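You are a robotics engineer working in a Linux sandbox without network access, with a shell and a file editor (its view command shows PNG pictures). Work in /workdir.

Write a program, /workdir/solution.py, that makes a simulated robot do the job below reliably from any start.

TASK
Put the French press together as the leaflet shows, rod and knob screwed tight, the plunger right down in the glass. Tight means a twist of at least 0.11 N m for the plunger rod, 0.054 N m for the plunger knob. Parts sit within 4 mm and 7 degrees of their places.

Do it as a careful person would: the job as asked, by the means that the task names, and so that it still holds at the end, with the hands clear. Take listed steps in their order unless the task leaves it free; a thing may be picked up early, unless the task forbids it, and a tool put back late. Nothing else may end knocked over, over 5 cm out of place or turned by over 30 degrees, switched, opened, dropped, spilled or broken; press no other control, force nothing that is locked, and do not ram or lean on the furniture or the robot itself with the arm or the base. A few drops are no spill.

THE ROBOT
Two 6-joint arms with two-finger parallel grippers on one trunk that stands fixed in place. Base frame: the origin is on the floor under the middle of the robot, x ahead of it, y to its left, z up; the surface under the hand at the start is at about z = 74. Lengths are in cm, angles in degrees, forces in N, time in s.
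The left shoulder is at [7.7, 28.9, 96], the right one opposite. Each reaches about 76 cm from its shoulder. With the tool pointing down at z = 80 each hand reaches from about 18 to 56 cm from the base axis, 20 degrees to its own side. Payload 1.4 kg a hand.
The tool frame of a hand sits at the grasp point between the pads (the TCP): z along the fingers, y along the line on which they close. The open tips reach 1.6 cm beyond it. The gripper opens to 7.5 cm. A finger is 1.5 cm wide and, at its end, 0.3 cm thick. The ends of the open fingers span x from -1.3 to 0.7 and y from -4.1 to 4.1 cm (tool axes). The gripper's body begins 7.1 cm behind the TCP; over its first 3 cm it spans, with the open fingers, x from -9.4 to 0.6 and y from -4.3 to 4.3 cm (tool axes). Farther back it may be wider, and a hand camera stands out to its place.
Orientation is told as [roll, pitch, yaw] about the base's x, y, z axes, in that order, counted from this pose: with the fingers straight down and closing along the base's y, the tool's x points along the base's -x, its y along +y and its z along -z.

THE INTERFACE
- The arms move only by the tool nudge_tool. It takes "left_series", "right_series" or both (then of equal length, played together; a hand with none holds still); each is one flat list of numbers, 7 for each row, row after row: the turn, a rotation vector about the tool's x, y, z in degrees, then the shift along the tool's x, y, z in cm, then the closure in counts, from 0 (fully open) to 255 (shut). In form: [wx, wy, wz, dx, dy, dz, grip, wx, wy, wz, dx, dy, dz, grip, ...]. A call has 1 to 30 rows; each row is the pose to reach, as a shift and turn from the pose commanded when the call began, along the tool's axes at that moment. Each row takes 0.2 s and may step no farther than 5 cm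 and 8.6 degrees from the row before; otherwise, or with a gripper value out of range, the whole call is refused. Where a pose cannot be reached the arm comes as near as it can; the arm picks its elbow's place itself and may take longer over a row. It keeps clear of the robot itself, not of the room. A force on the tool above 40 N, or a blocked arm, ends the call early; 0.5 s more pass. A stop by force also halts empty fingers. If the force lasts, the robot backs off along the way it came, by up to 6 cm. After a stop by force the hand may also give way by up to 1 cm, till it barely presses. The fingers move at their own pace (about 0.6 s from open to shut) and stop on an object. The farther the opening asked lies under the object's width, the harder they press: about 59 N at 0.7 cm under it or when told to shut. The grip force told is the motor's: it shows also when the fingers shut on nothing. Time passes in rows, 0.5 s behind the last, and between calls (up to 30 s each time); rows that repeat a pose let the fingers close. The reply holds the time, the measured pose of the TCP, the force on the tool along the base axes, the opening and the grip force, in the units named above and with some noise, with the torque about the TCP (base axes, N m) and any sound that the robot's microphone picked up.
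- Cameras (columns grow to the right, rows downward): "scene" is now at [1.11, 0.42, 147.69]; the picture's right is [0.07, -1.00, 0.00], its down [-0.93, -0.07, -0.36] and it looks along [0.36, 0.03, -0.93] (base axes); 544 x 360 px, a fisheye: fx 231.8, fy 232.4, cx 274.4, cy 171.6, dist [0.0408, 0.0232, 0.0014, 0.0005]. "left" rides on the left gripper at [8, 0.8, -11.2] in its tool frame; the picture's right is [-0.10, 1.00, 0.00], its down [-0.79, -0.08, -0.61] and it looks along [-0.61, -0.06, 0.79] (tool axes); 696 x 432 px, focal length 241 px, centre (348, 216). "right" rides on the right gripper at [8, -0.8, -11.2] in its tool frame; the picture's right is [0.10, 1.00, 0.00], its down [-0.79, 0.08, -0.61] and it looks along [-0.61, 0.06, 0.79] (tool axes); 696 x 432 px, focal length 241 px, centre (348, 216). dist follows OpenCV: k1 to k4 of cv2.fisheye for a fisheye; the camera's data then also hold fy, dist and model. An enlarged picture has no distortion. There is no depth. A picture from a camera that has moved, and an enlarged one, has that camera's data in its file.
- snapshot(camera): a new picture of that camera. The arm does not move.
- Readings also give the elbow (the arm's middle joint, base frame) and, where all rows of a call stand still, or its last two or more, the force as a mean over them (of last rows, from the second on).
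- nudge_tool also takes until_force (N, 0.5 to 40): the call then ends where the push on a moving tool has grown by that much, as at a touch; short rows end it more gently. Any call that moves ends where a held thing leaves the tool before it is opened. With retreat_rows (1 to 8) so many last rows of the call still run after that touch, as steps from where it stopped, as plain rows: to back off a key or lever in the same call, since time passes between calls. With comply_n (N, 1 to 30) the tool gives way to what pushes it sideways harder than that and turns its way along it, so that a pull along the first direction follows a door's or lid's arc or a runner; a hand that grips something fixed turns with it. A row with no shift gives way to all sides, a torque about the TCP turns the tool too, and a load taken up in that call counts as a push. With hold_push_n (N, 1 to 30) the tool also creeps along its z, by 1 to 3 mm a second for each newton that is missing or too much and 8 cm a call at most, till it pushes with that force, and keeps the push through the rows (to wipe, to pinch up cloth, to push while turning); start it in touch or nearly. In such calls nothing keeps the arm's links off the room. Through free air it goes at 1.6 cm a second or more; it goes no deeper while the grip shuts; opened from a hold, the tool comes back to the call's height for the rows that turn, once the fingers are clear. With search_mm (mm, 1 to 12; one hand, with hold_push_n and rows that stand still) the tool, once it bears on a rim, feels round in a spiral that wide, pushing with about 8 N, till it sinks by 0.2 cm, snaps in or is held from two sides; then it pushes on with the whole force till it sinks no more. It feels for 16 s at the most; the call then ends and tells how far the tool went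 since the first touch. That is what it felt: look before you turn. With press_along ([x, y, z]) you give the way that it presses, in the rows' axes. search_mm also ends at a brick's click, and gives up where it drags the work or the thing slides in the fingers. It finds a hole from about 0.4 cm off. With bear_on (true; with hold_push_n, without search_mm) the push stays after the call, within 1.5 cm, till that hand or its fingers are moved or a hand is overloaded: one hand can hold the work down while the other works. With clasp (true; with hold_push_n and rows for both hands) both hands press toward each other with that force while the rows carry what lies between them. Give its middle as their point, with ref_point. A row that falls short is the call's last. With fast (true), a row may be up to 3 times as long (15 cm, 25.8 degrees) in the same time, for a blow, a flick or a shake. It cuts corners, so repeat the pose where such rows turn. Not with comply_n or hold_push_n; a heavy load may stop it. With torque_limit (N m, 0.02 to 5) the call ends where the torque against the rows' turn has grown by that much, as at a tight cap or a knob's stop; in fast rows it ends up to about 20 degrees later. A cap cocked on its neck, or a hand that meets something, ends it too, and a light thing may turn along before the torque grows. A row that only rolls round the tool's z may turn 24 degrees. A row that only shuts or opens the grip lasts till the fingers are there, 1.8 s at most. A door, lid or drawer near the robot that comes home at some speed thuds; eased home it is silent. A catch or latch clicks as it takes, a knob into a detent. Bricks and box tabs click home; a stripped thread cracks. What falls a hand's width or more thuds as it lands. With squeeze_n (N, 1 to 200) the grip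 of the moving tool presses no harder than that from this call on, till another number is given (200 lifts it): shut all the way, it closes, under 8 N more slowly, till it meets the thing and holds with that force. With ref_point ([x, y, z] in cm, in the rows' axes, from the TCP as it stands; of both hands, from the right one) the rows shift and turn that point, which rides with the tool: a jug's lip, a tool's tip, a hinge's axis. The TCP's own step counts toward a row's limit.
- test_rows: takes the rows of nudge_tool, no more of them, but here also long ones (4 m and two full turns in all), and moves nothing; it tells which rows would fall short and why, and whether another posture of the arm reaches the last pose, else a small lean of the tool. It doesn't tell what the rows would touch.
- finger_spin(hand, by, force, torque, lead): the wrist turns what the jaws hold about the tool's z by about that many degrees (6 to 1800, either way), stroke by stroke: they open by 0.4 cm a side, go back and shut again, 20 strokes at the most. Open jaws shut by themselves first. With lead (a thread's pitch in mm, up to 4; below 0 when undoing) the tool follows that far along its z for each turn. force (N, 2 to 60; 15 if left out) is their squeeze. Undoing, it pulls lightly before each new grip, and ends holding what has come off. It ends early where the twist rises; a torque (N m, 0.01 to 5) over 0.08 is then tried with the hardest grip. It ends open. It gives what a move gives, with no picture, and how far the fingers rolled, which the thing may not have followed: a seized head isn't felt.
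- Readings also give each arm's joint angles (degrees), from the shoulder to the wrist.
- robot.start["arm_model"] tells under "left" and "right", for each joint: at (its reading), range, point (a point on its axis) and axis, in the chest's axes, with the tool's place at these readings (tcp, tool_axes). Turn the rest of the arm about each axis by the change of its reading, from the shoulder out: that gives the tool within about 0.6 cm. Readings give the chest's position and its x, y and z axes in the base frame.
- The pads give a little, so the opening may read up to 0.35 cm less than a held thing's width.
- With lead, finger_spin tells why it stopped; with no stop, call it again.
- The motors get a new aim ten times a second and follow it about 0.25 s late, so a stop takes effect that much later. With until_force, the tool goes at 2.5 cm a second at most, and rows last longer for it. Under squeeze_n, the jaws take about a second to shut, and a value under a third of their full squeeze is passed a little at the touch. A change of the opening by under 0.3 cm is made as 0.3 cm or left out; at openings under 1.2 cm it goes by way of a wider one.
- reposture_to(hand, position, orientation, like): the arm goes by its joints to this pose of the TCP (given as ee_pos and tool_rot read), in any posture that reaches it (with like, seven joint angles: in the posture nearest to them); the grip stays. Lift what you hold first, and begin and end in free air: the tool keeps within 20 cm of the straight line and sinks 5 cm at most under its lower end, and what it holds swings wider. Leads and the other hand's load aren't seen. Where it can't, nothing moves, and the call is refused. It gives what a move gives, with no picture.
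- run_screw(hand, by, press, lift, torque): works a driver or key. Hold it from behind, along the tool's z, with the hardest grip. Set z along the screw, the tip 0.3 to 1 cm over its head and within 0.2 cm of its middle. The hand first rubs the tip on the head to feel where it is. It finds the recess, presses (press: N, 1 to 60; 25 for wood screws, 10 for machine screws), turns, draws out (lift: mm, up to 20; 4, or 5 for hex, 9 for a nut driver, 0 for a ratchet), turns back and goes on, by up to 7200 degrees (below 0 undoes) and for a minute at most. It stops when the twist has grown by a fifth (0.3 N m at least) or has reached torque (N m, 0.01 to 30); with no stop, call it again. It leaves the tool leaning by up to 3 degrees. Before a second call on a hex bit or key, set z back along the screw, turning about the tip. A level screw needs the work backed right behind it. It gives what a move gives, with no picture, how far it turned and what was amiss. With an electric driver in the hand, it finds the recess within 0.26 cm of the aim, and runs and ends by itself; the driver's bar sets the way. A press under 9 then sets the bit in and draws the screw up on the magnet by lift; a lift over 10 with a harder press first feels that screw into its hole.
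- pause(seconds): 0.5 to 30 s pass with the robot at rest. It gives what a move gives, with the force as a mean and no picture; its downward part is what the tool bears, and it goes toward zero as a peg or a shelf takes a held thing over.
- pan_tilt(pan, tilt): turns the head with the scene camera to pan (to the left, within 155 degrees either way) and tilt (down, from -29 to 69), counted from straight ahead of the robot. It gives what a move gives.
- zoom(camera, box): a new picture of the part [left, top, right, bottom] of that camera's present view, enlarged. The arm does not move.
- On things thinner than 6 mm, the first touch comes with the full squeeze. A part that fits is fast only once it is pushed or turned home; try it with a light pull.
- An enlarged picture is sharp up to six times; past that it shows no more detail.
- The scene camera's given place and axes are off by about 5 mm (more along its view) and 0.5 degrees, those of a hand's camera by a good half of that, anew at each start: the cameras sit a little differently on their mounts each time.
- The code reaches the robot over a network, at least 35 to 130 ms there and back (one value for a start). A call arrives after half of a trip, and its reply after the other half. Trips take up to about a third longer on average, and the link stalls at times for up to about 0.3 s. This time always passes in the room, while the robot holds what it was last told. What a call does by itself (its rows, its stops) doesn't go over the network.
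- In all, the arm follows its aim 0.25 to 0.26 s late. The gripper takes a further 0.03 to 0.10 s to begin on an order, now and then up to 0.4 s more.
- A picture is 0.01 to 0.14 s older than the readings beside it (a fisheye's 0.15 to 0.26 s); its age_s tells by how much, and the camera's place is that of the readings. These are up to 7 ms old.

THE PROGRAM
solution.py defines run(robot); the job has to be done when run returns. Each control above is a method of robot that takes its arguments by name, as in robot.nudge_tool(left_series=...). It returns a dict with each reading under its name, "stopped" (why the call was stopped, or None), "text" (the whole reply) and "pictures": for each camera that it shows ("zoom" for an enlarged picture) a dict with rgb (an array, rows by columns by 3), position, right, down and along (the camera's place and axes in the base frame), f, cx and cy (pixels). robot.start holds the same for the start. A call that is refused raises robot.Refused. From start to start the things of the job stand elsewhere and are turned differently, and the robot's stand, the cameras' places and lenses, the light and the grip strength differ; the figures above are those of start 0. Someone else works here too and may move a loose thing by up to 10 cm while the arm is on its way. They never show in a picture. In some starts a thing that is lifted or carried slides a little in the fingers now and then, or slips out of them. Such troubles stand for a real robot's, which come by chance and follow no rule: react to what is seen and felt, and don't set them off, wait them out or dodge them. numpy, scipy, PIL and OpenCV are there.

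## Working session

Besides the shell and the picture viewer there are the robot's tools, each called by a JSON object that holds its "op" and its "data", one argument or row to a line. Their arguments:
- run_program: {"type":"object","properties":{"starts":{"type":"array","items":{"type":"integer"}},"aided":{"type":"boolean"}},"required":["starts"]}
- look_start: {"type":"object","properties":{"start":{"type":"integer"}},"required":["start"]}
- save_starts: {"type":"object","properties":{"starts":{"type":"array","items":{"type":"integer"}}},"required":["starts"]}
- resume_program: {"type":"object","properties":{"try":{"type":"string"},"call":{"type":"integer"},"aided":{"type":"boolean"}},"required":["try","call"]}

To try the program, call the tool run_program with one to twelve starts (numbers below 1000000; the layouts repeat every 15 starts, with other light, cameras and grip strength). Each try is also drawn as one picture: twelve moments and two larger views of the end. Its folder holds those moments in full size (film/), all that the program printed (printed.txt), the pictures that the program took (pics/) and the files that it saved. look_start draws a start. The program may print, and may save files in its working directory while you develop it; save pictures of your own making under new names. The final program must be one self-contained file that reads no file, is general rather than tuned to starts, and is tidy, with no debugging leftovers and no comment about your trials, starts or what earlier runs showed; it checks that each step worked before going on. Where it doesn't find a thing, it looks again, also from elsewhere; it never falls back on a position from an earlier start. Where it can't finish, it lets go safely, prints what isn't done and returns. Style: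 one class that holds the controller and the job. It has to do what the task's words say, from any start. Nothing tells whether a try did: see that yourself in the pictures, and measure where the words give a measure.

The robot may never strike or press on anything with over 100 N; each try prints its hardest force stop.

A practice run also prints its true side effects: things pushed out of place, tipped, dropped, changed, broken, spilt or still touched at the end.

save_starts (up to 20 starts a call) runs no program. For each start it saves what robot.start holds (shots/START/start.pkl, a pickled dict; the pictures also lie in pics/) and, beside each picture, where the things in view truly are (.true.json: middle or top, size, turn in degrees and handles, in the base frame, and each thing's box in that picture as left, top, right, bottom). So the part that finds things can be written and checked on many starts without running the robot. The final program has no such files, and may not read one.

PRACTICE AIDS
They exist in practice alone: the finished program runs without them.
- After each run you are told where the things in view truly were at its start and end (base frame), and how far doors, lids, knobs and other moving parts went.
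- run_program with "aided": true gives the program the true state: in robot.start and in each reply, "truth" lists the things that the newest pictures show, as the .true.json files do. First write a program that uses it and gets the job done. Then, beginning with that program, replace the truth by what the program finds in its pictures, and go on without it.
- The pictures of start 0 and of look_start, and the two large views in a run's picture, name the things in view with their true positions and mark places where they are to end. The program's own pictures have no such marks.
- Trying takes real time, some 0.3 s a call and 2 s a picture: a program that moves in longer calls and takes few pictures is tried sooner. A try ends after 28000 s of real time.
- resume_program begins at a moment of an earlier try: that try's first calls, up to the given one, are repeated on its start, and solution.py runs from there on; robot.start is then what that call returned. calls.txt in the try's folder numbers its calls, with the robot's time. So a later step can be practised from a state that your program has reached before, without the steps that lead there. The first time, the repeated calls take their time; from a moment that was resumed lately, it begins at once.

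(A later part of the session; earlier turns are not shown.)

```bash
cd /workdir; cat src/c_mot.py
```

```text
    # ---- Looking

    def zoom(self, camera, centre, half_size, limits):
        half = np.minimum(half_size, np.array(limits) / 2)
        centre = np.clip(centre, half, limits - half)
        box = [int(v) for v in np.r_[centre - half, centre + half]]
        return self.robot.zoom(camera=camera, box=box)['pictures']['zoom']

    def scene_zoom(self, point, half_size):
        return self.zoom('scene', fisheye_pixel(self.view, point), half_size, self.view['rgb'].shape[1::-1])

    def scene_picture(self, point, half_size=45):
        data = self.scene_zoom(point, half_size)
        self.scene.rest = camera_pose(data)
        return self.picture(self.scene, data)

    def hand_picture(self, arm, point=None, extent=None):
        """The hand camera's whole view, or the part of it within extent of a point."""
        if point is None:
            return self.picture(arm.camera, self.robot.snapshot(camera=arm.name)['pictures'][arm.name])
        lens = arm.view
        size = np.array(lens['rgb'].shape[1::-1])
        x, y, z = carry(inverse(self.pose(arm.camera)), point[None])[0]
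        centre = np.array([lens['cx'], lens['cy']]) + lens['f'] * np.array([x, y]) / z
        half = max(lens['f'] * extent / z, size[1] / 8) * size / size[1]
        return self.picture(arm.camera, self.zoom(arm.name, centre, half, size))

    def watch(self, arm, point):
        """Turn a parked hand so that its camera sees the point past its fingers; tells whether it can."""
        position, heading = PARKED[arm.name]
        turns = grid(heading + np.arange(-90, 121, 10), [0, 15, 30, 45])
        goals = np.array([self.pose(arm), *tool_pose(position, *turns.T)])
        x, y, z = carry(inverse(goals @ arm.camera.rest), point[None])[:, 0].T
        across, down, margin = np.array([abs(x), y, 5 + 0 * z]) / np.maximum(z, .1)
        blocked = (down > -.15 - margin) & (across < np.minimum(down + .45, .85) + margin)
        good = (across < 1.1) & (abs(down) < .62) & ~blocked
        good &= self.clearance(arm, goals, arm.opening)[0] > 3
        best = np.argmin(np.where(good, distance(goals[0], goals), np.inf))
        if best:
            self.travel(arm, goals[best])
        return good.any()

    def views(self, point, extent, busy=None):
        """Pictures of a point from the idle hands, the head and, last, the busy hand."""
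        idle = [arm for arm in self.arms if arm is not busy and self.watch(arm, point)]
        pics = [self.hand_picture(arm, point, 2 * extent) for arm in idle] + [self.scene_picture(point)]
        return pics + [self.hand_picture(busy, point, extent)] if busy else pics

    def best_scores(self, pics, parts, moved=None):
        """Update the state from all the pictures; returns each part's best score, nan if it never shows."""
        scores = [self.observe(pic, parts, moved) for pic in pics]
        return {part.name: np.fmax.reduce([score[part.name] for score in scores]) for part in parts}

    def survey(self):
        """With the arms out of the way, find every loose part that is not where it was."""
        self.park_both()
        pic = self.overhead([self.scene_zoom((x, y * spread, TABLE), 56)
                             for x, spread in ((31, .9), (60, 1.15)) for y in (20, -5, -31)])
        if self.known():
            scores = self.observe(pic, self.standing())
            for part in self.standing():
                if part.parent is None and np.nanmax([0, *(scores[p.name] for p in self.group(part))]) <= CLEAR_SIGHT:
                    part.found = False
        for part in sorted(self.parts.values(), key=lambda part: -part.radius - np.linalg.norm(part.colour)):
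            if part.parent is None and not part.found:
                self.find(pic, part)
        if self.frame.found:
            self.find_handle(pic)
        if self.room is None:
            self.map_room(pic)

    def find_handle(self, pic):
        angles = np.arange(0, 360, 4)
        T = self.eye(pic) @ self.pose(self.frame) @ turn(2, angles)
        colours = np.array([tint(pic, project(pic, carry(T, HANDLE + [0, y, 0]))[0]) for y in (0, -1.5, 1.5)])
        unlike = np.linalg.norm(colours - self.knob.colour, axis=-1).clip(0, .6)
        for part in self.known():
            if self.root(part) is not self.frame and not part.clear:
                back = inverse(self.eye(pic) @ self.pose(part))
                points, eye = carry(back @ T, HANDLE).reshape(-1, 3), back[:3, 3]
                covered = hidden(part, points + 20 * unit(points - eye), eye, .3)
                unlike[:, covered.reshape(len(angles), -1)] = .4
        unlike = unlike.mean(-1)
        self.handle = angles[np.argmin(unlike[0] - .35 * (unlike[1] + unlike[2]))]

    def map_room(self, pic):
        """Tell the bare table from the board, the wall and other things on it, on a 1 cm grid."""
        eye, skipped = self.eye(pic), cv2.dilate(pic.mask, np.ones((11 * PER_CM, 11 * PER_CM)))
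        for part in self.known():
            points = np.vstack([circle(part.radius + 1, z) for z in (0, part.height + .3)])
            if part is self.frame:
                points = np.vstack([points] + [carry(turn(2, self.handle + a), 1.15 * HANDLE) for a in (-10, 10)])
            uv = project(pic, carry(eye @ self.pose(part), points))[0]
            cv2.fillConvexPoly(skipped, cv2.convexHull(uv.astype(np.int32)), 1)
        cells = grid(np.arange(FAR + 1), np.arange(-60, 61), [TABLE]).reshape(FAR + 1, -1, 3)
        uv = project(pic, carry(eye, cells))[0]
        inside = (uv > 0).all(-1) & (uv < np.array(skipped.shape[::-1]) - 1).all(-1)
        inside[inside] = skipped[uv[inside][:, 1].astype(int), uv[inside][:, 0].astype(int)] == 0
        colour = ndimage.median_filter(tint(pic)[::2, ::2, :2], (3, 3, 1))
        colour = colour[tuple(np.clip(uv[..., 1 - i] / 2, 0, colour.shape[i] - 1).astype(int) for i in (0, 1))]
        off = colour - np.median(colour[30:70, 25:70][inside[30:70, 25:70]], 0)
        kinds = np.select([np.linalg.norm(off, axis=-1) < .08, off[..., 0] - off[..., 1] > .4], [0, 1], 2)
        wall = np.percentile(cells[inside & (kinds == 0)][:, 1], 99.7)
        kinds = kinds[tuple(ndimage.distance_transform_edt(~inside, return_distances=False, return_indices=True))]
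        bare = ndimage.binary_closing(np.pad(kinds == 0, 2, 'edge'), np.ones((2, 2)))[2:-2, 2:-2]
        top = np.maximum.accumulate(ndimage.binary_opening(bare, np.ones((1, 5))), 0)
        front = np.median(top.argmax(0)[20:70])
        on_board = [self.place(part) for part in self.known() if part.foot > TABLE]
        near = apart(cells[:, :, None], np.reshape(on_board, (-1, 3))).min(-1, initial=99) < 11
        board = near & (kinds == 1) & (cells[..., 0] > front)
        board = ndimage.binary_dilation(ndimage.binary_opening(board, np.ones((3, 3))), np.ones((3, 3)))
        clutter = ~bare & ~board & (cells[..., 0] > front + 2) & (cells[..., 1] < wall - 1)
        clutter = ndimage.binary_fill_holes(ndimage.binary_opening(clutter, np.ones((2, 2))))
        labels = ndimage.label(clutter)[0]
        backed = clutter & np.isin(labels, labels[-1])
        heights = np.where(backed, np.minimum(4.7 * ndimage.distance_transform_edt(backed), 30), 7 * clutter)
        self.room = Record(
            wall=wall, floor=np.where(board, BOARD, TABLE),
            free=ndimage.distance_transform_edt(bare & ~board & (cells[..., 0] > front) & (cells[..., 1] < wall)),
            gaps=ndimage.distance_transform_edt(np.arange(60) >= heights[..., None]) - .5,
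            posts=[(x, y, (BOARD + 76.6) / 2, 1.5, .9, 0) for x, y, _ in on_board])

    # ---- Keeping clear

    def cylinders(self, part):
        """The part as upright cylinders: middle, radius, half height and rounding; as balls if it is toppled."""
        T, solids = self.pose(part), []
        slim = [z for r, z in part.outline if r < .45 * part.radius and z > 0 and part is not self.frame]
        steps = [0] + slim[:1] + [part.height]
        for low, high in zip(steps, steps[1:]):
            radius = max([r for r, z in part.outline if low < z <= high] + [.3])
            if self.toppled(part):
                heights = np.linspace(low, high, int((high - low) / 2) + 2)
                solids += [(*(T @ [0, 0, z, 1])[:3], 0, 0, radius) for z in heights]
            else:
                solids.append((*(T @ [0, 0, (low + high) / 2, 1])[:3], radius, (high - low) / 2, 0))
        return solids

    def handle_cylinders(self):
        T = self.pose(self.frame) @ turn(2, self.handle)
        return [(*(T @ [r, 0, 4.6, 1])[:3], 1, 4.2, 0) for r in (4.5, 6.1, 7.7) if self.frame.found]

    def limits(self, arm):
        """The range of the joint readings; it binds both them and the true angles."""
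        zeros = self.x[arm.zeros]
        return JOINT_MIN - np.minimum(zeros, 0), JOINT_MAX - np.maximum(zeros, 0)

    def postures(self, arm, tools):
        """Roughly the joint readings for tool poses, and how far each is from its limit; -9 out of reach."""
        q = backward(arm.side, inverse(self.seat_error(arm, self.x)) @ tools) - self.x[arm.zeros]
        low, high = self.limits(arm)
        return np.nan_to_num(q), np.nan_to_num(np.minimum(q - low, high - q), nan=-9)

    def clearance(self, arm, tools, opening, ignore=(), laden=True, margin=2.5):
        """For tool poses: the room left around the arm and its load, and under them (-9 out of reach).

        Of the things to ignore, parts count as absent and the other arm as parked.
        """
        q, spare = self.postures(arm, tools)
        ok = spare.min(-1) > margin
        around, under = np.full((2, len(tools)), -9.)
        if not ok.any():
            return around, under
        centres, radii = self.balls(arm, q[ok], tools[ok], opening)
        sizes = np.c_[0 * radii, 0 * radii, radii]
        handle = self.handle_cylinders()
        if laden and arm.held is not None:
            solids = [solid for part in self.group(arm.held) for solid in self.cylinders(part)]
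            solids = np.array(solids + handle * (arm.held is self.frame))
            centres = np.concatenate([centres, carry(tools[ok] @ inverse(self.pose(arm)), solids[:, :3])], 1)
            sizes, ignore = np.vstack([sizes, solids[:, 3:]]), [*ignore, *self.group(arm.held)]
        x, y, z = centres.astype(np.float32).transpose(2, 0, 1)
        wide, high, rounding = sizes.astype(np.float32).T
        other = self.other(arm)
        ignored = {thing.name for thing in ignore}
        things = [solid for part in self.known() if part.name not in ignored for solid in self.cylinders(part)]
        hand = tool_pose(*PARKED[other.name]) if other.name in ignored else self.pose(other)
        middles, reaches = self.balls(other, np.nan_to_num(backward(other.side, hand[None])), hand[None], OPEN)
        things += [(*middle, 0, 0, r + .5) for middle, r in zip(middles[0], reaches) if r > 1.5]
        things += [TRUNK, (*hand[:3, 3], 0, 0, 4.5)] + handle * (arm.held is not self.frame)
        gaps = np.full(x.shape, 20, np.float32)
        floor = TABLE
        if self.room is not None:
            things += self.room.posts
            gaps = ndimage.map_coordinates(self.room.gaps, [x, y + 60, z - TABLE], order=1, mode='nearest')
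            gaps = np.minimum(gaps, self.room.wall - y) - wide
            floor = ndimage.map_coordinates(self.room.floor, [x, y + 60], order=0, mode='nearest')
        for cx, cy, cz, radius, half, round_ in np.array(things, np.float32):
            level = np.maximum(np.sqrt((x - cx) ** 2 + (y - cy) ** 2) - wide - radius, 0)
            gaps = np.minimum(gaps, np.sqrt(level ** 2 + np.maximum(abs(z - cz) - high - half, 0) ** 2) - round_)
        gaps = np.minimum(gaps, np.hypot(np.maximum(x - wide - DECK[0], 0), np.maximum(z - high - DECK[1], 0)) + 1)
        around[ok] = np.minimum((gaps - rounding).min(1), body_gap(arm.side, q[ok], opening))
        under[ok] = (z - high - rounding - (rounding > .9) - floor).min(1)
        return around, under

    def route(self, arm, goal):
        """Waypoints to the goal that keep well clear of everything."""
        start = self.pose(arm)
        q, spare = self.postures(arm, np.array([start, goal]))
        margin = np.clip(spare.min() - .5, -8, 2.5)

        def room(tools):
            return np.minimum(*self.clearance(arm, tools, arm.opening, margin=margin))

        least = min(1.8, room(np.array([start, goal])).min() - .3)
        for count, scatter in ((0, 0), (26, 9), (60, 15), (90, 22), (140, 12)):
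            ends = [lifted(T, h) for T in (start, goal) for h in (4, 9, 15, 21)] if count else []
            shares = self.random.random(3 * count + 1)
            extra = between(start, goal, shares)
            for T, heading in zip(extra, heading_of(forward(arm.side, q[0] + np.outer(shares, q[1] - q[0]))[0])):
                if arm.held is None:
                    T[:] = T @ turn(1, self.random.uniform(-10, 30))
                T[:3, :3] = turn(2, self.random.normal(heading - heading_of(T), 2 * scatter))[:3, :3] @ T[:3, :3]
                T[:3, 3] += self.random.normal([-3, 0, 6], scatter)
            nodes = np.array([*ends, *extra])
            nodes = np.array([start, goal, *nodes[room(nodes) > least + .7][:count]])
            pairs = [(i, j) for j in range(len(nodes)) for i in range(j)]
            lengths = distance(nodes[[i for i, _ in pairs]], nodes[[j for _, j in pairs]])
            near = np.argsort(lengths)[:8 * count + 1]
            ways = [between(*nodes[list(pairs[k])], np.linspace(0, 1, int(lengths[k] / 2) + 3)) for k in near]
            gaps = np.split(room(np.vstack(ways)), np.cumsum([len(way) for way in ways])[:-1])
            if not count and gaps[0].min() > min(5, max(gaps[0][[0, -1]].min() - .3, 0)) and (
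                    lengths[0] < 12 or gaps[0].min() > 4):
                return [goal]
            costs = np.zeros((len(nodes), len(nodes)))
            for k, gap in zip(near, gaps):
                if gap.min() > max(least, -3):
                    costs[pairs[k]] = 3 + lengths[k] * (1 + .06 * np.mean(np.maximum(7 - gap, 0) ** 2))
            before = dijkstra(costs, directed=False, indices=1, return_predecessors=True)[1]
            if count and before[0] >= 0:
                path = [before[0]]
                while path[-1] != 1:
                    path.append(before[path[-1]])
                return list(nodes[path])
        raise Trouble('there is no clear way for the %s hand' % arm.name)

    # ---- Moving

    def aim(self, arm, tools):
        """The joint angles that truly put the tool at these poses."""
        q = backward(arm.side, inverse(self.seat_error(arm, self.x)) @ tools)
        if np.isnan(q).any():
            raise Trouble('the %s arm is too short' % arm.name)
        return q - self.joint_error(arm, q - self.x[arm.zeros], self.x)

    def take_over(self, arm):
        """Make the commanded pose known by ordering the arm to where it is."""
        q = np.clip(arm.q, JOINT_MIN + .5, JOINT_MAX - .5)
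        T = forward(arm.side, q)[0]
        angles = Rotation.from_matrix((T @ TOOL_DOWN)[:3, :3]).as_euler('xyz', degrees=True)
        reply = self.robot.reposture_to(hand=arm.name, position=T[:3, 3].tolist(), orientation=angles.tolist(),
                                        like=np.insert(q, 2, 0).tolist())
        self.read_joints(arm, reply)
        arm.command = q
        arm.way = arm.bias = arm.lead = np.zeros(6)

    def play(self, arm, moves, **options):
        """Send rows to the arm; tells whether a torque limit ended them. Any other stop is a Trouble."""
        rows = np.c_[moves, np.full(len(moves), arm.closure)].round(4)
        options = {name: value for name, value in options.items() if value is not None}
        reply = self.robot.nudge_tool(**{arm.name + '_series': rows.ravel().tolist()}, **options)
        self.read_joints(arm, reply)
        if reply['stopped'] or 'out of reach' in reply['text']:
            arm.command, arm.way, arm.slack = None, np.zeros(6), np.zeros(6)
            if 'torque grew' not in (reply['stopped'] or ''):
                raise Trouble('the %s arm was stopped (%s)' % (arm.name, reply['stopped'] or 'out of reach'))
        return bool(reply['stopped'])

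    def send(self, arm, commands, push=0, torque_limit=None):
        """Play commanded joint angles, pressing down with the force push (one or for each of them)."""
        weight = sum(part.weight for part in self.group(arm.held)) if arm.held else 0
        leads = (np.reshape(push, (-1, 1)) - weight) * strain(arm.side, commands + self.x[arm.zeros])
        commands, arm.lead = np.vstack([arm.command, np.clip(commands + leads, *self.limits(arm))]), leads[-1]
        poses = forward(arm.side, commands)[0]
        knots = np.cumsum(np.r_[0, 1 + distance(poses[:-1], poses[1:]) // LONGEST_ROW])
        commands = np.array([np.interp(np.arange(1, knots[-1] + 1), knots, angles) for angles in commands.T]).T
        for first in range(0, len(commands), 30):
            chunk = commands[first:first + 30]
            moves = screw(inverse(forward(arm.side, arm.command)[0]) @ forward(arm.side, chunk)[0])
            if self.play(arm, moves, torque_limit=torque_limit):
                return True
            arm.command = chunk[-1]
        return False

    def follow(self, arm, path, touching=False, **options):
        """Lead the joints along a path, each command ahead by the joint's friction and backlash."""
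        if arm.command is None:
            self.take_over(arm)
        start = reached = turned = arm.q + arm.slack
        commands, moved = [], np.zeros(6, bool)
        for q in path:
            active = abs(q - reached) > .03
            way = np.where(active, np.sign(q - reached), arm.way)
            turned = np.where(way != arm.way, reached, turned)
            arm.way, reached, moved = way, np.where(active, q, reached), moved | active
            ahead = reached + arm.bias + way * (FRICTION_LAG + BACKLASH)
            commands.append(np.where(moved, ahead, arm.command - arm.lead))
        self.doubt(arm.zeros, DRIFT * np.sqrt(abs(np.array(path) - start).max() / 30 + .02))
        stopped = self.send(arm, np.array(commands + commands[-1:]), **options)
        arm.slack = np.clip(turned - arm.q, -BACKLASH, BACKLASH)
        if not touching:
            self.learn_sag(arm, .2)
        return stopped

    def learn_sag(self, arm, share):
        """Take a share of the joints' unexpected lag into the commands; all of it if it is large."""
        lag = arm.command - arm.lead - arm.q - arm.way * FRICTION_LAG - arm.bias
        arm.bias = np.clip(arm.bias + lag - (1 - share) * np.clip(lag, -FRICTION_LAG, FRICTION_LAG), -3, 3)

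    def jiggle(self, arm, tools, push=(0, 0)):
        """Pass these poses with a slight shake that fades at the last, which undoes the joints' friction."""
        if arm.command is None:
            self.take_over(arm)
        strength = np.r_[np.full(len(tools) - 1, 1.2), np.linspace(1.6, .4, 8), 0]
        path = self.aim(arm, tools)[np.minimum(np.arange(len(strength)), len(tools) - 1)]
        shake = np.outer(strength * (-1) ** np.arange(len(strength)), FRICTION_LAG * [1, 1, -1, 1, 1, 1])
        arm.way = arm.slack = np.zeros(6)
        self.doubt(arm.zeros, .2 * DRIFT + .3 * BACKLASH)
        self.send(arm, path + arm.bias + shake, np.interp(range(len(path)), [-1, len(tools) + 2], push))

    def glide(self, arm, goal, steps):
        """A short, exact move."""
        self.jiggle(arm, between(self.pose(arm), goal, np.arange(1, steps + 1) / steps))

    def move(self, arm, *goals, speed=16, touching=False):
        """Move the tool along straight lines, easing in and out of each."""
        start, tools = self.pose(arm), []
        for goal in goals:
            n = int(distance(start, goal) * np.pi / 2 / min(.2 * speed, 2.1)) + 2
            tools.extend(between(start, goal, .5 - .5 * np.cos(np.pi * np.arange(1, n + 1) / n)))
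            start = goal
        self.follow(arm, self.aim(arm, np.array(tools)), touching)

    def travel(self, arm, goal):
        arm.way_back = None
        self.move(arm, *self.route(arm, goal))

    def park(self, arm):
        """Take the hand out of the way and out of sight, as far as its load allows."""
        goal = tool_pose(*PARKED[arm.name])
        if arm.held is not None:
            hold = self.present_hold(arm)
            hold[:3, 3] = 0
            steps = grid([0, 4, 8, 14, 20], [0, -5, -10, -15], [0, 4, 8], [-40, -20, 0, 20])
            goals = shift(goal[:3, 3] + steps[:, :3]) @ turn(2, PARKED[arm.name][1] + steps[:, 3]) @ hold
            room = np.minimum(*self.clearance(arm, goals, arm.opening))
            goal = goals[np.argmax(np.minimum(room, 4) - abs(steps) @ [.1, .05, .05, .01])]
        if distance(self.pose(arm), goal) > 4:
            self.travel(arm, goal) if self.room else self.move(arm, goal)

    def park_both(self):
        for arm in self.arms:
            self.park(arm)

    def settle(self, arm, goal, tolerance=.1):
        """Bring the tool exactly to a pose in free air."""
        if distance(self.pose(arm), goal) > 1.2:
            self.move(arm, goal, speed=6)
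        for _ in range(4):
            self.glide(arm, goal, 2)
            self.learn_sag(arm, .6)
            points = np.array([self.place(arm), self.place(arm.held or arm)])
            miss = carry(goal @ inverse(self.pose(arm)), points) - points
            if np.linalg.norm(miss * [1, 1, .6], axis=1).max() < tolerance:
                break

    def grip(self, arm, opening, force=None):
        arm.closure = int(round(255 * np.clip(1 - opening / OPEN, 0, 1)))
        self.play(arm, np.zeros((2, 6)), squeeze_n=force)

    def calibrate(self, arm):
        """Learn the errors of the arm and its camera from a few views of the parts."""
        for position, heading, lean in CALIBRATION_VIEWS:
            goal = tool_pose(np.multiply(position, [1, arm.side, 1]), heading * arm.side, lean)
            self.move(arm, goal)
            pic = self.hand_picture(arm)
            self.observe(pic, [arm.fingers])
            self.observe(pic, self.known())
        self.park(arm)

    def missing(self):
        return [part for part in self.parts.values() if part.parent is None and not (part.found and part.sure)]

    def search(self):
        """Look for missing and doubtful parts with the hands' cameras, until each has shown from two places."""
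        for arm in self.arms:
            for (x, y), heading, lean in SEARCH_VIEWS:
                goal = tool_pose([x, y * arm.side, 99], heading * arm.side, lean)
                if self.missing() and arm.held is None and self.clearance(arm, goal[None], OPEN)[0][0] > 2:
                    self.travel(arm, goal)
                    self.search_picture(self.hand_picture(arm))
            self.park(arm)

    def search_picture(self, pic):
        scores = self.observe(pic, self.standing())
        for part in self.missing():
            score = np.fmax.reduce([scores.get(member.name, 0) for member in self.group(part)])
            part.sure = score > CLEAR_SIGHT
            if score <= CLEAR_SIGHT:
                self.find(pic, part)
            if part.found and part is self.frame:
                self.find_handle(pic)
```

```bash
cd /workdir; sed -n 1,380p src/d_job.py
```

```text
    # ---- Handling parts

    def hold(self, part, lean):
        """The tool's pose in the frame of a part that it grips with this lean, the tips not below the table."""
        tips, depth, width = part.grip
        if self.toppled(part):
            depth = max(depth, 1.65 - width / 2)
        elif self.place(part)[2] < (BOARD + PEDESTAL) / 2:
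            tips = max(tips, -.05)
        height = tips + (1.6 - depth) * np.cos(np.radians(lean)) + .4 * np.sin(np.radians(lean))
        return tool_pose([0, part.wall, height], 0, lean) @ shift([.05, 0, -depth])

    def gape(self, part):
        return min(part.grip[2] + 1.8, OPEN)

    def way_out(self, part, hold):
        """Poses from a hold to where the open fingers are clear of the part, in the part's frame."""
        way = [0, 0, max(part.height - part.grip[0] + 1.5, 3)]
        if hold[2, 2] > -.62:
            way = [0, 0, 1.5] - (part.radius + 2.5) * unit(hold[:3, 2] * [1, 1, 0])
        return shift(np.outer([0, .5, 1], way)) @ hold

    def spot(self, position, beside=(), rises=(0, 3), dip=0):
        """A site: the hand has to bring a foot to these rises over the position, close to the parts beside."""
        return Record(pose=shift(position), rises=rises, beside=list(beside), dip=dip)

    def site(self, base, lowest, dip=0):
        """The site over a base, down to a height over its foot."""
        top = self.place(base) + [0, 0, base.height]
        return self.spot(top, self.group(self.root(base)), (lowest - base.height, 2.5), dip)

    def ratings(self, arm, part, hold, site, spins=SPINS):
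        """How good each turn of a hold about the site is for the work there; -inf if it won't do."""
        low, high = (lifted(site.pose, site.rises[i]) @ turn(2, spins) for i in (0, -1))
        tools = np.array([*(low @ T for T in self.way_out(part, hold)), high @ hold,
                          high @ turn(1, site.dip) @ hold][:4 + bool(site.dip)])
        ignore = site.beside + self.group(self.root(part)) + self.arms
        around, under = self.clearance(arm, tools.reshape(-1, 4, 4), self.gape(part), ignore, laden=False)
        room, under = (gaps.reshape(len(tools), -1).min(0) for gaps in (around, under))
        q, spare = self.postures(arm, tools)
        cramp = np.maximum(12 - spare, 0).sum(-1).max(0)
        cramp += .5 * np.maximum(55 - q[..., 2], 0).max(0)
        merit = np.minimum(room, 3) + np.minimum(room, 1.3) - .12 * cramp - .006 * abs(q[0, :, 5])
        good = (room > .5) & (under > (-.1 if part.fell_from is None else -.5))
        return np.where(good, merit + 5 * np.minimum(under, 0), NO_WAY)

    def choose_grip(self, part, leans, site):
        """The best arm and hold to take the part with and bring it to the site, and their merit."""
        best, source = Record(merit=NO_WAY), self.spot(self.place(part))
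        source.pose, leans = self.pose(part), TOPPLED_LEANS if self.toppled(part) else leans
        for arm in self.arms:
            for lean in leans:
                hold = self.hold(part, lean)
                merits = self.ratings(arm, part, hold, source)
                merit = merits.max() - .07 * abs(lean - leans[0])
                if merit + BEST_RATING > best.merit:
                    merit += self.ratings(arm, part, shift(self.offset(part, self.root(part))) @ hold, site).max()
                    if merit > best.merit:
                        best = Record(merit=merit, arm=arm, hold=turn(2, SPINS[merits.argmax()]) @ hold)
        return best

    def look(self, arm, part):
        """Update all from the hand's camera, and insist on the part being about where it should."""
        pic = self.hand_picture(arm)
        score = self.observe(pic, self.standing(), part)[part.name]
        if not score > CLEAR_SIGHT:
            pics = [self.scene_picture(self.place(part)), pic]
            score = np.fmax(score, self.best_scores(pics, self.standing(), part)[part.name])
        if score <= SEEN + .05:
            raise Trouble('the %s is not where it was' % part.name)

    def approach(self, arm, part, hold):
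        """Bring the open fingers nearly to a hold on the part."""
        for other in self.arms:
            if other is not arm:
                self.park(other)
        _, near, clear = self.way_out(part, hold)
        self.grip(arm, self.gape(part))
        self.travel(arm, self.pose(part) @ clear)
        arm.way_back = self.pose(arm)
        self.look(arm, part)
        self.settle(arm, self.pose(part) @ clear, .3)
        self.move(arm, self.pose(part) @ near, speed=6)

    def close_on(self, arm, part, hold, force):
        self.look(arm, part)
        self.settle(arm, self.pose(part) @ hold)
        self.grip(arm, 0, force)
        if abs(arm.opening - part.grip[2]) > .45:
            raise Trouble('the fingers did not close on the %s' % part.name)

    def pick(self, arm, part, hold, force):
        """Take the part, and with it all that it is joined to, and lift it."""
        self.approach(arm, part, hold)
        self.close_on(arm, part, hold, force)
        root = self.root(part)
        tool = inverse(self.pose(root)) @ self.pose(arm)
        height, heading = tool[2, 3], heading_of(tool)
        T = inverse(tool) @ turn(2, heading)
        T[1, 3] -= (T @ [0, part.wall, height, 1])[1]
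        self.hang(root, arm, T, [.7, 1, 0, .12, .04, .08], height)
        if root is self.frame:
            self.handle -= heading
        arm.held, arm.gripped = root, part
        foot = self.place(root)[2]
        for _ in range(3):
            arm.way_back = lifted(self.pose(arm), foot + 3 - self.place(root)[2])
            self.move(arm, arm.way_back, speed=6)
            self.see_load(arm)
            if self.place(root)[2] > foot + 2:
                break

    def take(self, part, leans, force, base, lowest, dip=0):
        """Get the part into a hand that can bring it to the base; returns that arm and the site."""
        def best_grip():
            return self.choose_grip(part, leans, self.site(base, lowest, dip))

        self.insist(part, base)
        site = self.site(base, lowest, dip)
        for arm in self.arms:
            if arm.held is self.root(part):
                if self.ratings(arm, arm.gripped, self.present_hold(arm), site).max() > NO_WAY:
                    return arm, site
        self.empty_hands()
        self.make_room([part, base], lambda: best_grip().merit)
        grip = best_grip()
        self.pick(grip.arm, part, grip.hold, force)
        return grip.arm, self.site(base, lowest, dip)

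    def insist(self, *parts):
        for part in parts:
            if not self.root(part).found:
                raise Trouble('the %s is nowhere to be seen' % part.name)

    def present_hold(self, arm):
        return inverse(self.pose(arm.held)) @ self.pose(arm)

    def release(self, arm, part):
        self.grip(arm, self.gape(part))
        arm.held = None

    def withdraw(self, arm, part):
        """Take the open fingers off the part."""
        self.move(arm, self.way_out(part, self.pose(arm))[-1], speed=8)
        arm.way_back = None

    def carry_to(self, arm, site, spin=None):
        """Bring the load upright over the site."""
        hold = self.present_hold(arm)
        if spin is None:
            merits = self.ratings(arm, arm.gripped, hold, site)
            if merits.max() == NO_WAY:
                raise Trouble('the %s cannot be brought to its place' % arm.held.name)
            spin = SPINS[merits.argmax()]
        self.travel(arm, site.pose @ turn(2, spin) @ lifted(hold, site.rises[-1]))
        arm.way_back = self.pose(arm)
        self.see_load(arm)

    def aligned(self, arm, target, level=True):
        """The tool pose that puts the load's foot on the target's origin and, if asked, its axis."""
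        now = self.pose(arm.held)
        turning = swing(now[:3, 2], target[:3, 2]) if level else np.eye(4)
        return shift(target[:3, 3]) @ turning @ shift(-now[:3, 3]) @ self.pose(arm)

    def see_load(self, arm):
        """Look at the standing parts and at how the load sits in the fingers."""
        pic = self.hand_picture(arm)
        self.observe(pic, self.standing())
        self.doubt(arm.held.slot, [.3, .6, 0, .05, .01, .05])
        if not self.load_score(arm, [pic]) > CLEAR_SIGHT:
            if self.load_score(arm, self.views(self.place(arm.held), 8, arm)) <= CLEAR_SIGHT:
                raise Trouble('the %s has slipped' % arm.held.name)

    def load_score(self, arm, pics):
        return np.fmax.reduce(list(self.best_scores(pics, self.group(arm.held)).values()))

    def put_down(self, arm, position):
        part, gripped = arm.held, arm.gripped
        self.carry_to(arm, self.spot(position))
        self.move(arm, self.aligned(arm, shift(position + [0, 0, .6])), speed=6)
        self.glide(arm, self.aligned(arm, shift(position - [0, 0, .15]), False), 3)
        T = self.pose(part)
        self.release(arm, gripped)
        self.stand(part, np.r_[T[:2, 3], position[2]], .3)
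        part.foot = position[2]
        if part is self.frame:
            self.handle += heading_of(T)
        self.withdraw(arm, gripped)
        self.look(arm, gripped)

    def free_spots(self, part):
        """Places on the table with room for the part, well apart, the roomiest and handiest first."""
        places = grid(np.arange(22, 60.), np.arange(-40, 31.), [TABLE])
        edge = self.room.free[places[:, 0].astype(int), places[:, 1].astype(int) + 60]
        solids = [solid for other in self.standing() if self.root(other) is not part for solid in self.cylinders(other)]
        x, y, z, radius, half, _ = np.array(solids + self.handle_cylinders() * (part is not self.frame) + [TRUNK]).T
        gaps = np.hypot(places[:, :1] - x, places[:, 1:2] - y) - radius
        low = np.minimum(edge, gaps.min(1)) - part.radius - 5 * (part is self.frame)
        tall = gaps[:, z + half > TABLE + 6].min(1)
        score = np.minimum(low, 5) + .5 * np.minimum(tall, 14) - .15 * np.linalg.norm(places[:, :2] - [34, -4], axis=1)
        return best_apart(places, np.where(low < 1.2, NO_WAY, score), 5, 25)

    def empty_hands(self):
        for arm in self.arms:
            if arm.held is not None:
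                spots, hold = self.free_spots(arm.held), self.present_hold(arm)
                merits = [self.ratings(arm, arm.gripped, hold, self.spot(spot)).max() for spot in spots]
                self.put_down(arm, spots[np.argmax(merits)])

    def stage(self, root, merit):
        """Move a standing part with its riders to the free place where merit() is best."""
        part, leans = root, LEANS
        if root is self.cross:
            part = next(part for part in (self.knob, self.rod, self.silver, root) if self.root(part) is root)
        if root is self.glass:
            leans = SIDE_LEANS if self.cross.parent is root else LEANS + SIDE_LEANS
        rest, place, now, choices = root.rest, self.place(root), merit(), []
        for spot in self.free_spots(root):
            root.rest = shift(spot - place) @ rest
            choices.append((merit() - .03 * len(choices), spot))
        root.rest = rest
        for best, spot in sorted(choices, key=lambda choice: -choice[0]):
            if best <= now + .5:
                return
            grip = self.choose_grip(part, leans, self.spot(spot))
            if grip.merit > NO_WAY:
                self.pick(grip.arm, part, grip.hold, 30 if part is root else 200)
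                return self.put_down(grip.arm, spot)

    def make_room(self, parts, merit):
        """If merit() shows no way to work with these parts, move them or their neighbours until it does."""
        def gap(root):
            return min(apart(self.place(root), self.place(part)) for part in parts)

        loose = [part for part in self.standing() if part.parent is None and (part.foot == TABLE or not gap(part))]
        loose.sort(key=gap)
        while merit() == NO_WAY:
            if not loose:
                raise Trouble('there is no room to work with the %s' % parts[0].name)
            self.stage(loose.pop(0), merit)

    # ---- Fitting parts

    def over(self, arm, base, height, level=True, dip=0):
        """The tool pose that holds the load's foot at a height over the base's, its far edge dipped."""
        target = self.pose(base) @ shift([0, 0, height])
        target[:3, :3] = motion(np.r_[dip * self.pose(arm)[:3, 1], 0, 0, 0])[:3, :3] @ target[:3, :3]
        return self.aligned(arm, target, level)

    def offset(self, part, base):
        return (inverse(self.pose(base)) @ self.pose(part))[:3, 3]

    def measure_afresh(self, arm, base, pics):
        """Like best_scores, but trusting these pictures more than what went before, and going over them twice."""
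        self.doubt(self.other(arm).zeros, 5 * DRIFT)
        self.doubt(arm.zeros, 3 * DRIFT)
        self.doubt(self.scene.slot, [.1, .1, .1, 0, 0, 0])
        self.doubt(base.slot, [0, 0, 0, .22, .22, 0])
        scores = self.best_scores(pics, self.known(), base)
        for pic in pics:
            self.adopt(self.estimate(pic, self.known()))
        return scores

    def line_up(self, arm, base, dip=0):
        """Hold the load just over the tip or rim of the base."""
        for gap in 1.5, .6, .6, .6:
            self.settle(arm, self.over(arm, base, base.height + gap + .05 * dip, dip=dip))
            self.doubt(arm.held.slot, [.1, .3, 0, .02, .01, .02])
            self.doubt(arm.zeros, DRIFT)
            pics = self.views(self.place(arm.held), 5, arm)
            scores = self.measure_afresh(arm, base, pics) if dip else self.best_scores(pics, self.known(), base)
            for root in self.root(base), arm.held:
                if np.fmax.reduce([scores[part.name] for part in self.group(root)]) <= SEEN:
                    raise Trouble('the %s is not where it was' % root.name)
            if gap < 1 and np.linalg.norm(self.offset(arm.held, base)[:2]) < .2:
                return

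    def lower(self, arm, base, height, aside):
        """Bring the load straight down to a height over the base's foot; aside is back and across the hand."""
        start = self.pose(arm)
        goal = self.over(arm, base, height, False)
        goal[:2, 3] += np.array([[-start[1, 1], start[0, 1]], [start[0, 1], start[1, 1]]]) @ aside
        above = lifted(goal, start[2, 3] - goal[2, 3])
        steps = 6 + int(2 * abs(start[2, 3] - goal[2, 3]))
        self.jiggle(arm, between(above, goal, np.linspace(-2, steps, steps + 3).clip(0) / steps))
        return self.offset(arm.held, base)[2]

    def enter(self, arm, base):
        """Get the load started on the base's peg, trying around the place if need be."""
        tip = base.height - arm.held.recess
        for tries in SEARCH:
            self.line_up(arm, base)
            for aside in tries:
                if self.lower(arm, base, tip - .9, aside) < tip - .4:
                    return
                self.glide(arm, self.over(arm, base, tip + .6, False), 3)
            self.doubt(self.root(base).slot, [0, 0, 0, .1, .1, 0])
        raise Trouble('the %s does not go onto the %s' % (arm.held.name, base.name))

    def dip_in(self, arm, base, dip, short):
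        """Get the load started in the base's mouth: far edge first, aimed short of the middle, then upright.

        Where it meets the rim, the wrist gives way forward, and that centres it.
        """
        rim = base.height
        for more in (0, .15, .3, 0, .3):
            self.line_up(arm, base, dip)
            height = self.lower(arm, base, rim - 1.1, (short + more, 0))
            if height < rim - .05:
                self.glide(arm, self.over(arm, base, rim - 1.8), dip)
                if self.offset(arm.held, base)[2] < rim - 1:
                    return
            self.glide(arm, lifted(self.pose(arm), rim + 1.2 - self.offset(arm.held, base)[2]), 4)
            self.doubt(base.slot, [0, 0, 0, .3, .3, 0])
            self.doubt(arm.held.slot, [.4, 1.6, 0, 0, 0, 0])
        raise Trouble('the %s does not go into the %s' % (arm.held.name, base.name))

    def sink(self, arm, depth):
        """Lower the load in short stretches, until it has gone that far or is held up."""
        start = self.pose(arm)
        for drop in np.linspace(0, depth, int(depth / 1.5) + 2)[1:]:
            goal = lifted(start, -drop)
            self.glide(arm, goal, 4)
            if self.place(arm)[2] > goal[2, 3] + .7:
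                self.jiggle(arm, lifted(start, self.place(arm)[2] - start[2, 3])[None])
                return

    def mount(self, part, base, height, sigma=(0, 0, 0, 0, 0, 0)):
        self.hang(part, base, shift([0, 0, height]), sigma)
        self.doubt(self.root(base).slot, [0, 0, 0, .15, .15, 0])

    def fitted(self, part, base, seat):
        """Whether the part shows on its seat, where it was put or may have fallen; if not, it is looked for."""
        if part.fell_from is not None:
            if apart(self.place(part) if part.sure else part.fell_from, self.place(base)) < 2:
                self.mount(part, base, seat, [0, 0, 0, 0, 0, .15])
        if part.parent is not base:
            return False
        point = self.place(part) + [0, 0, part.height / 2]
        scores = self.best_scores(self.views(point, 6), self.standing(), part)
        if np.fmax.reduce([scores[member.name] for member in self.group(part)]) <= SEEN + .1:
            self.lose(part)
            self.survey()
            self.search()
        return part.parent is base

    def slip_on(self, part, base, height):
        """Slip a part over the stud or the rod; height is that of its place over the base's foot."""
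        if self.fitted(part, base, height):
            return
        lowest = max(height + .45, base.height - part.grip[0] - 6.8)
        arm, site = self.take(part, LEANS, 30, base, lowest)
        self.carry_to(arm, site)
        self.enter(arm, base)
        self.sink(arm, max(self.offset(part, base)[2] - lowest, 0))
        tips = self.offset(part, base)[2] + part.grip[0]
        self.release(arm, part)
        self.mount(part, base, height, [0, 0, 0, 0, 0, .5 * (base is self.rod)])
        self.move(arm, lifted(self.pose(arm), base.height - tips + 2), speed=8)
        arm.way_back = None
        self.look(arm, part)

    def stroke_range(self, arm, part, hold, site):
        """The longest run of clockwise turns that a hold can make about a site."""
        spins = -np.arange(0, 720, 7.5)
        free = self.ratings(arm, part, hold, site, spins) > 1
        q = self.postures(arm, site.pose @ turn(2, spins) @ hold)[0]
        free[1:] &= abs(np.diff(q, axis=0)).max(1) < 15
        labels, count = ndimage.label(free)
        return spins[labels == np.bincount(labels[free]).argmax()][:28] if count else spins[:0]

    def around(self, arm, axis, degrees):
        """Joint angles that turn the tool about an upright through the point axis."""
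        spins = np.linspace(0, degrees, max(int(abs(degrees) / 7), 10) + 2)[1:]
        return self.aim(arm, shift(axis) @ turn(2, spins) @ shift(-axis) @ self.pose(arm))

    def stroke(self, arm, part, degrees, press, torque=None):
        """Turn the gripped part clockwise while pressing on it; tells whether the twist reached the torque."""
        start, axis = self.pose(arm), self.place(part)
```

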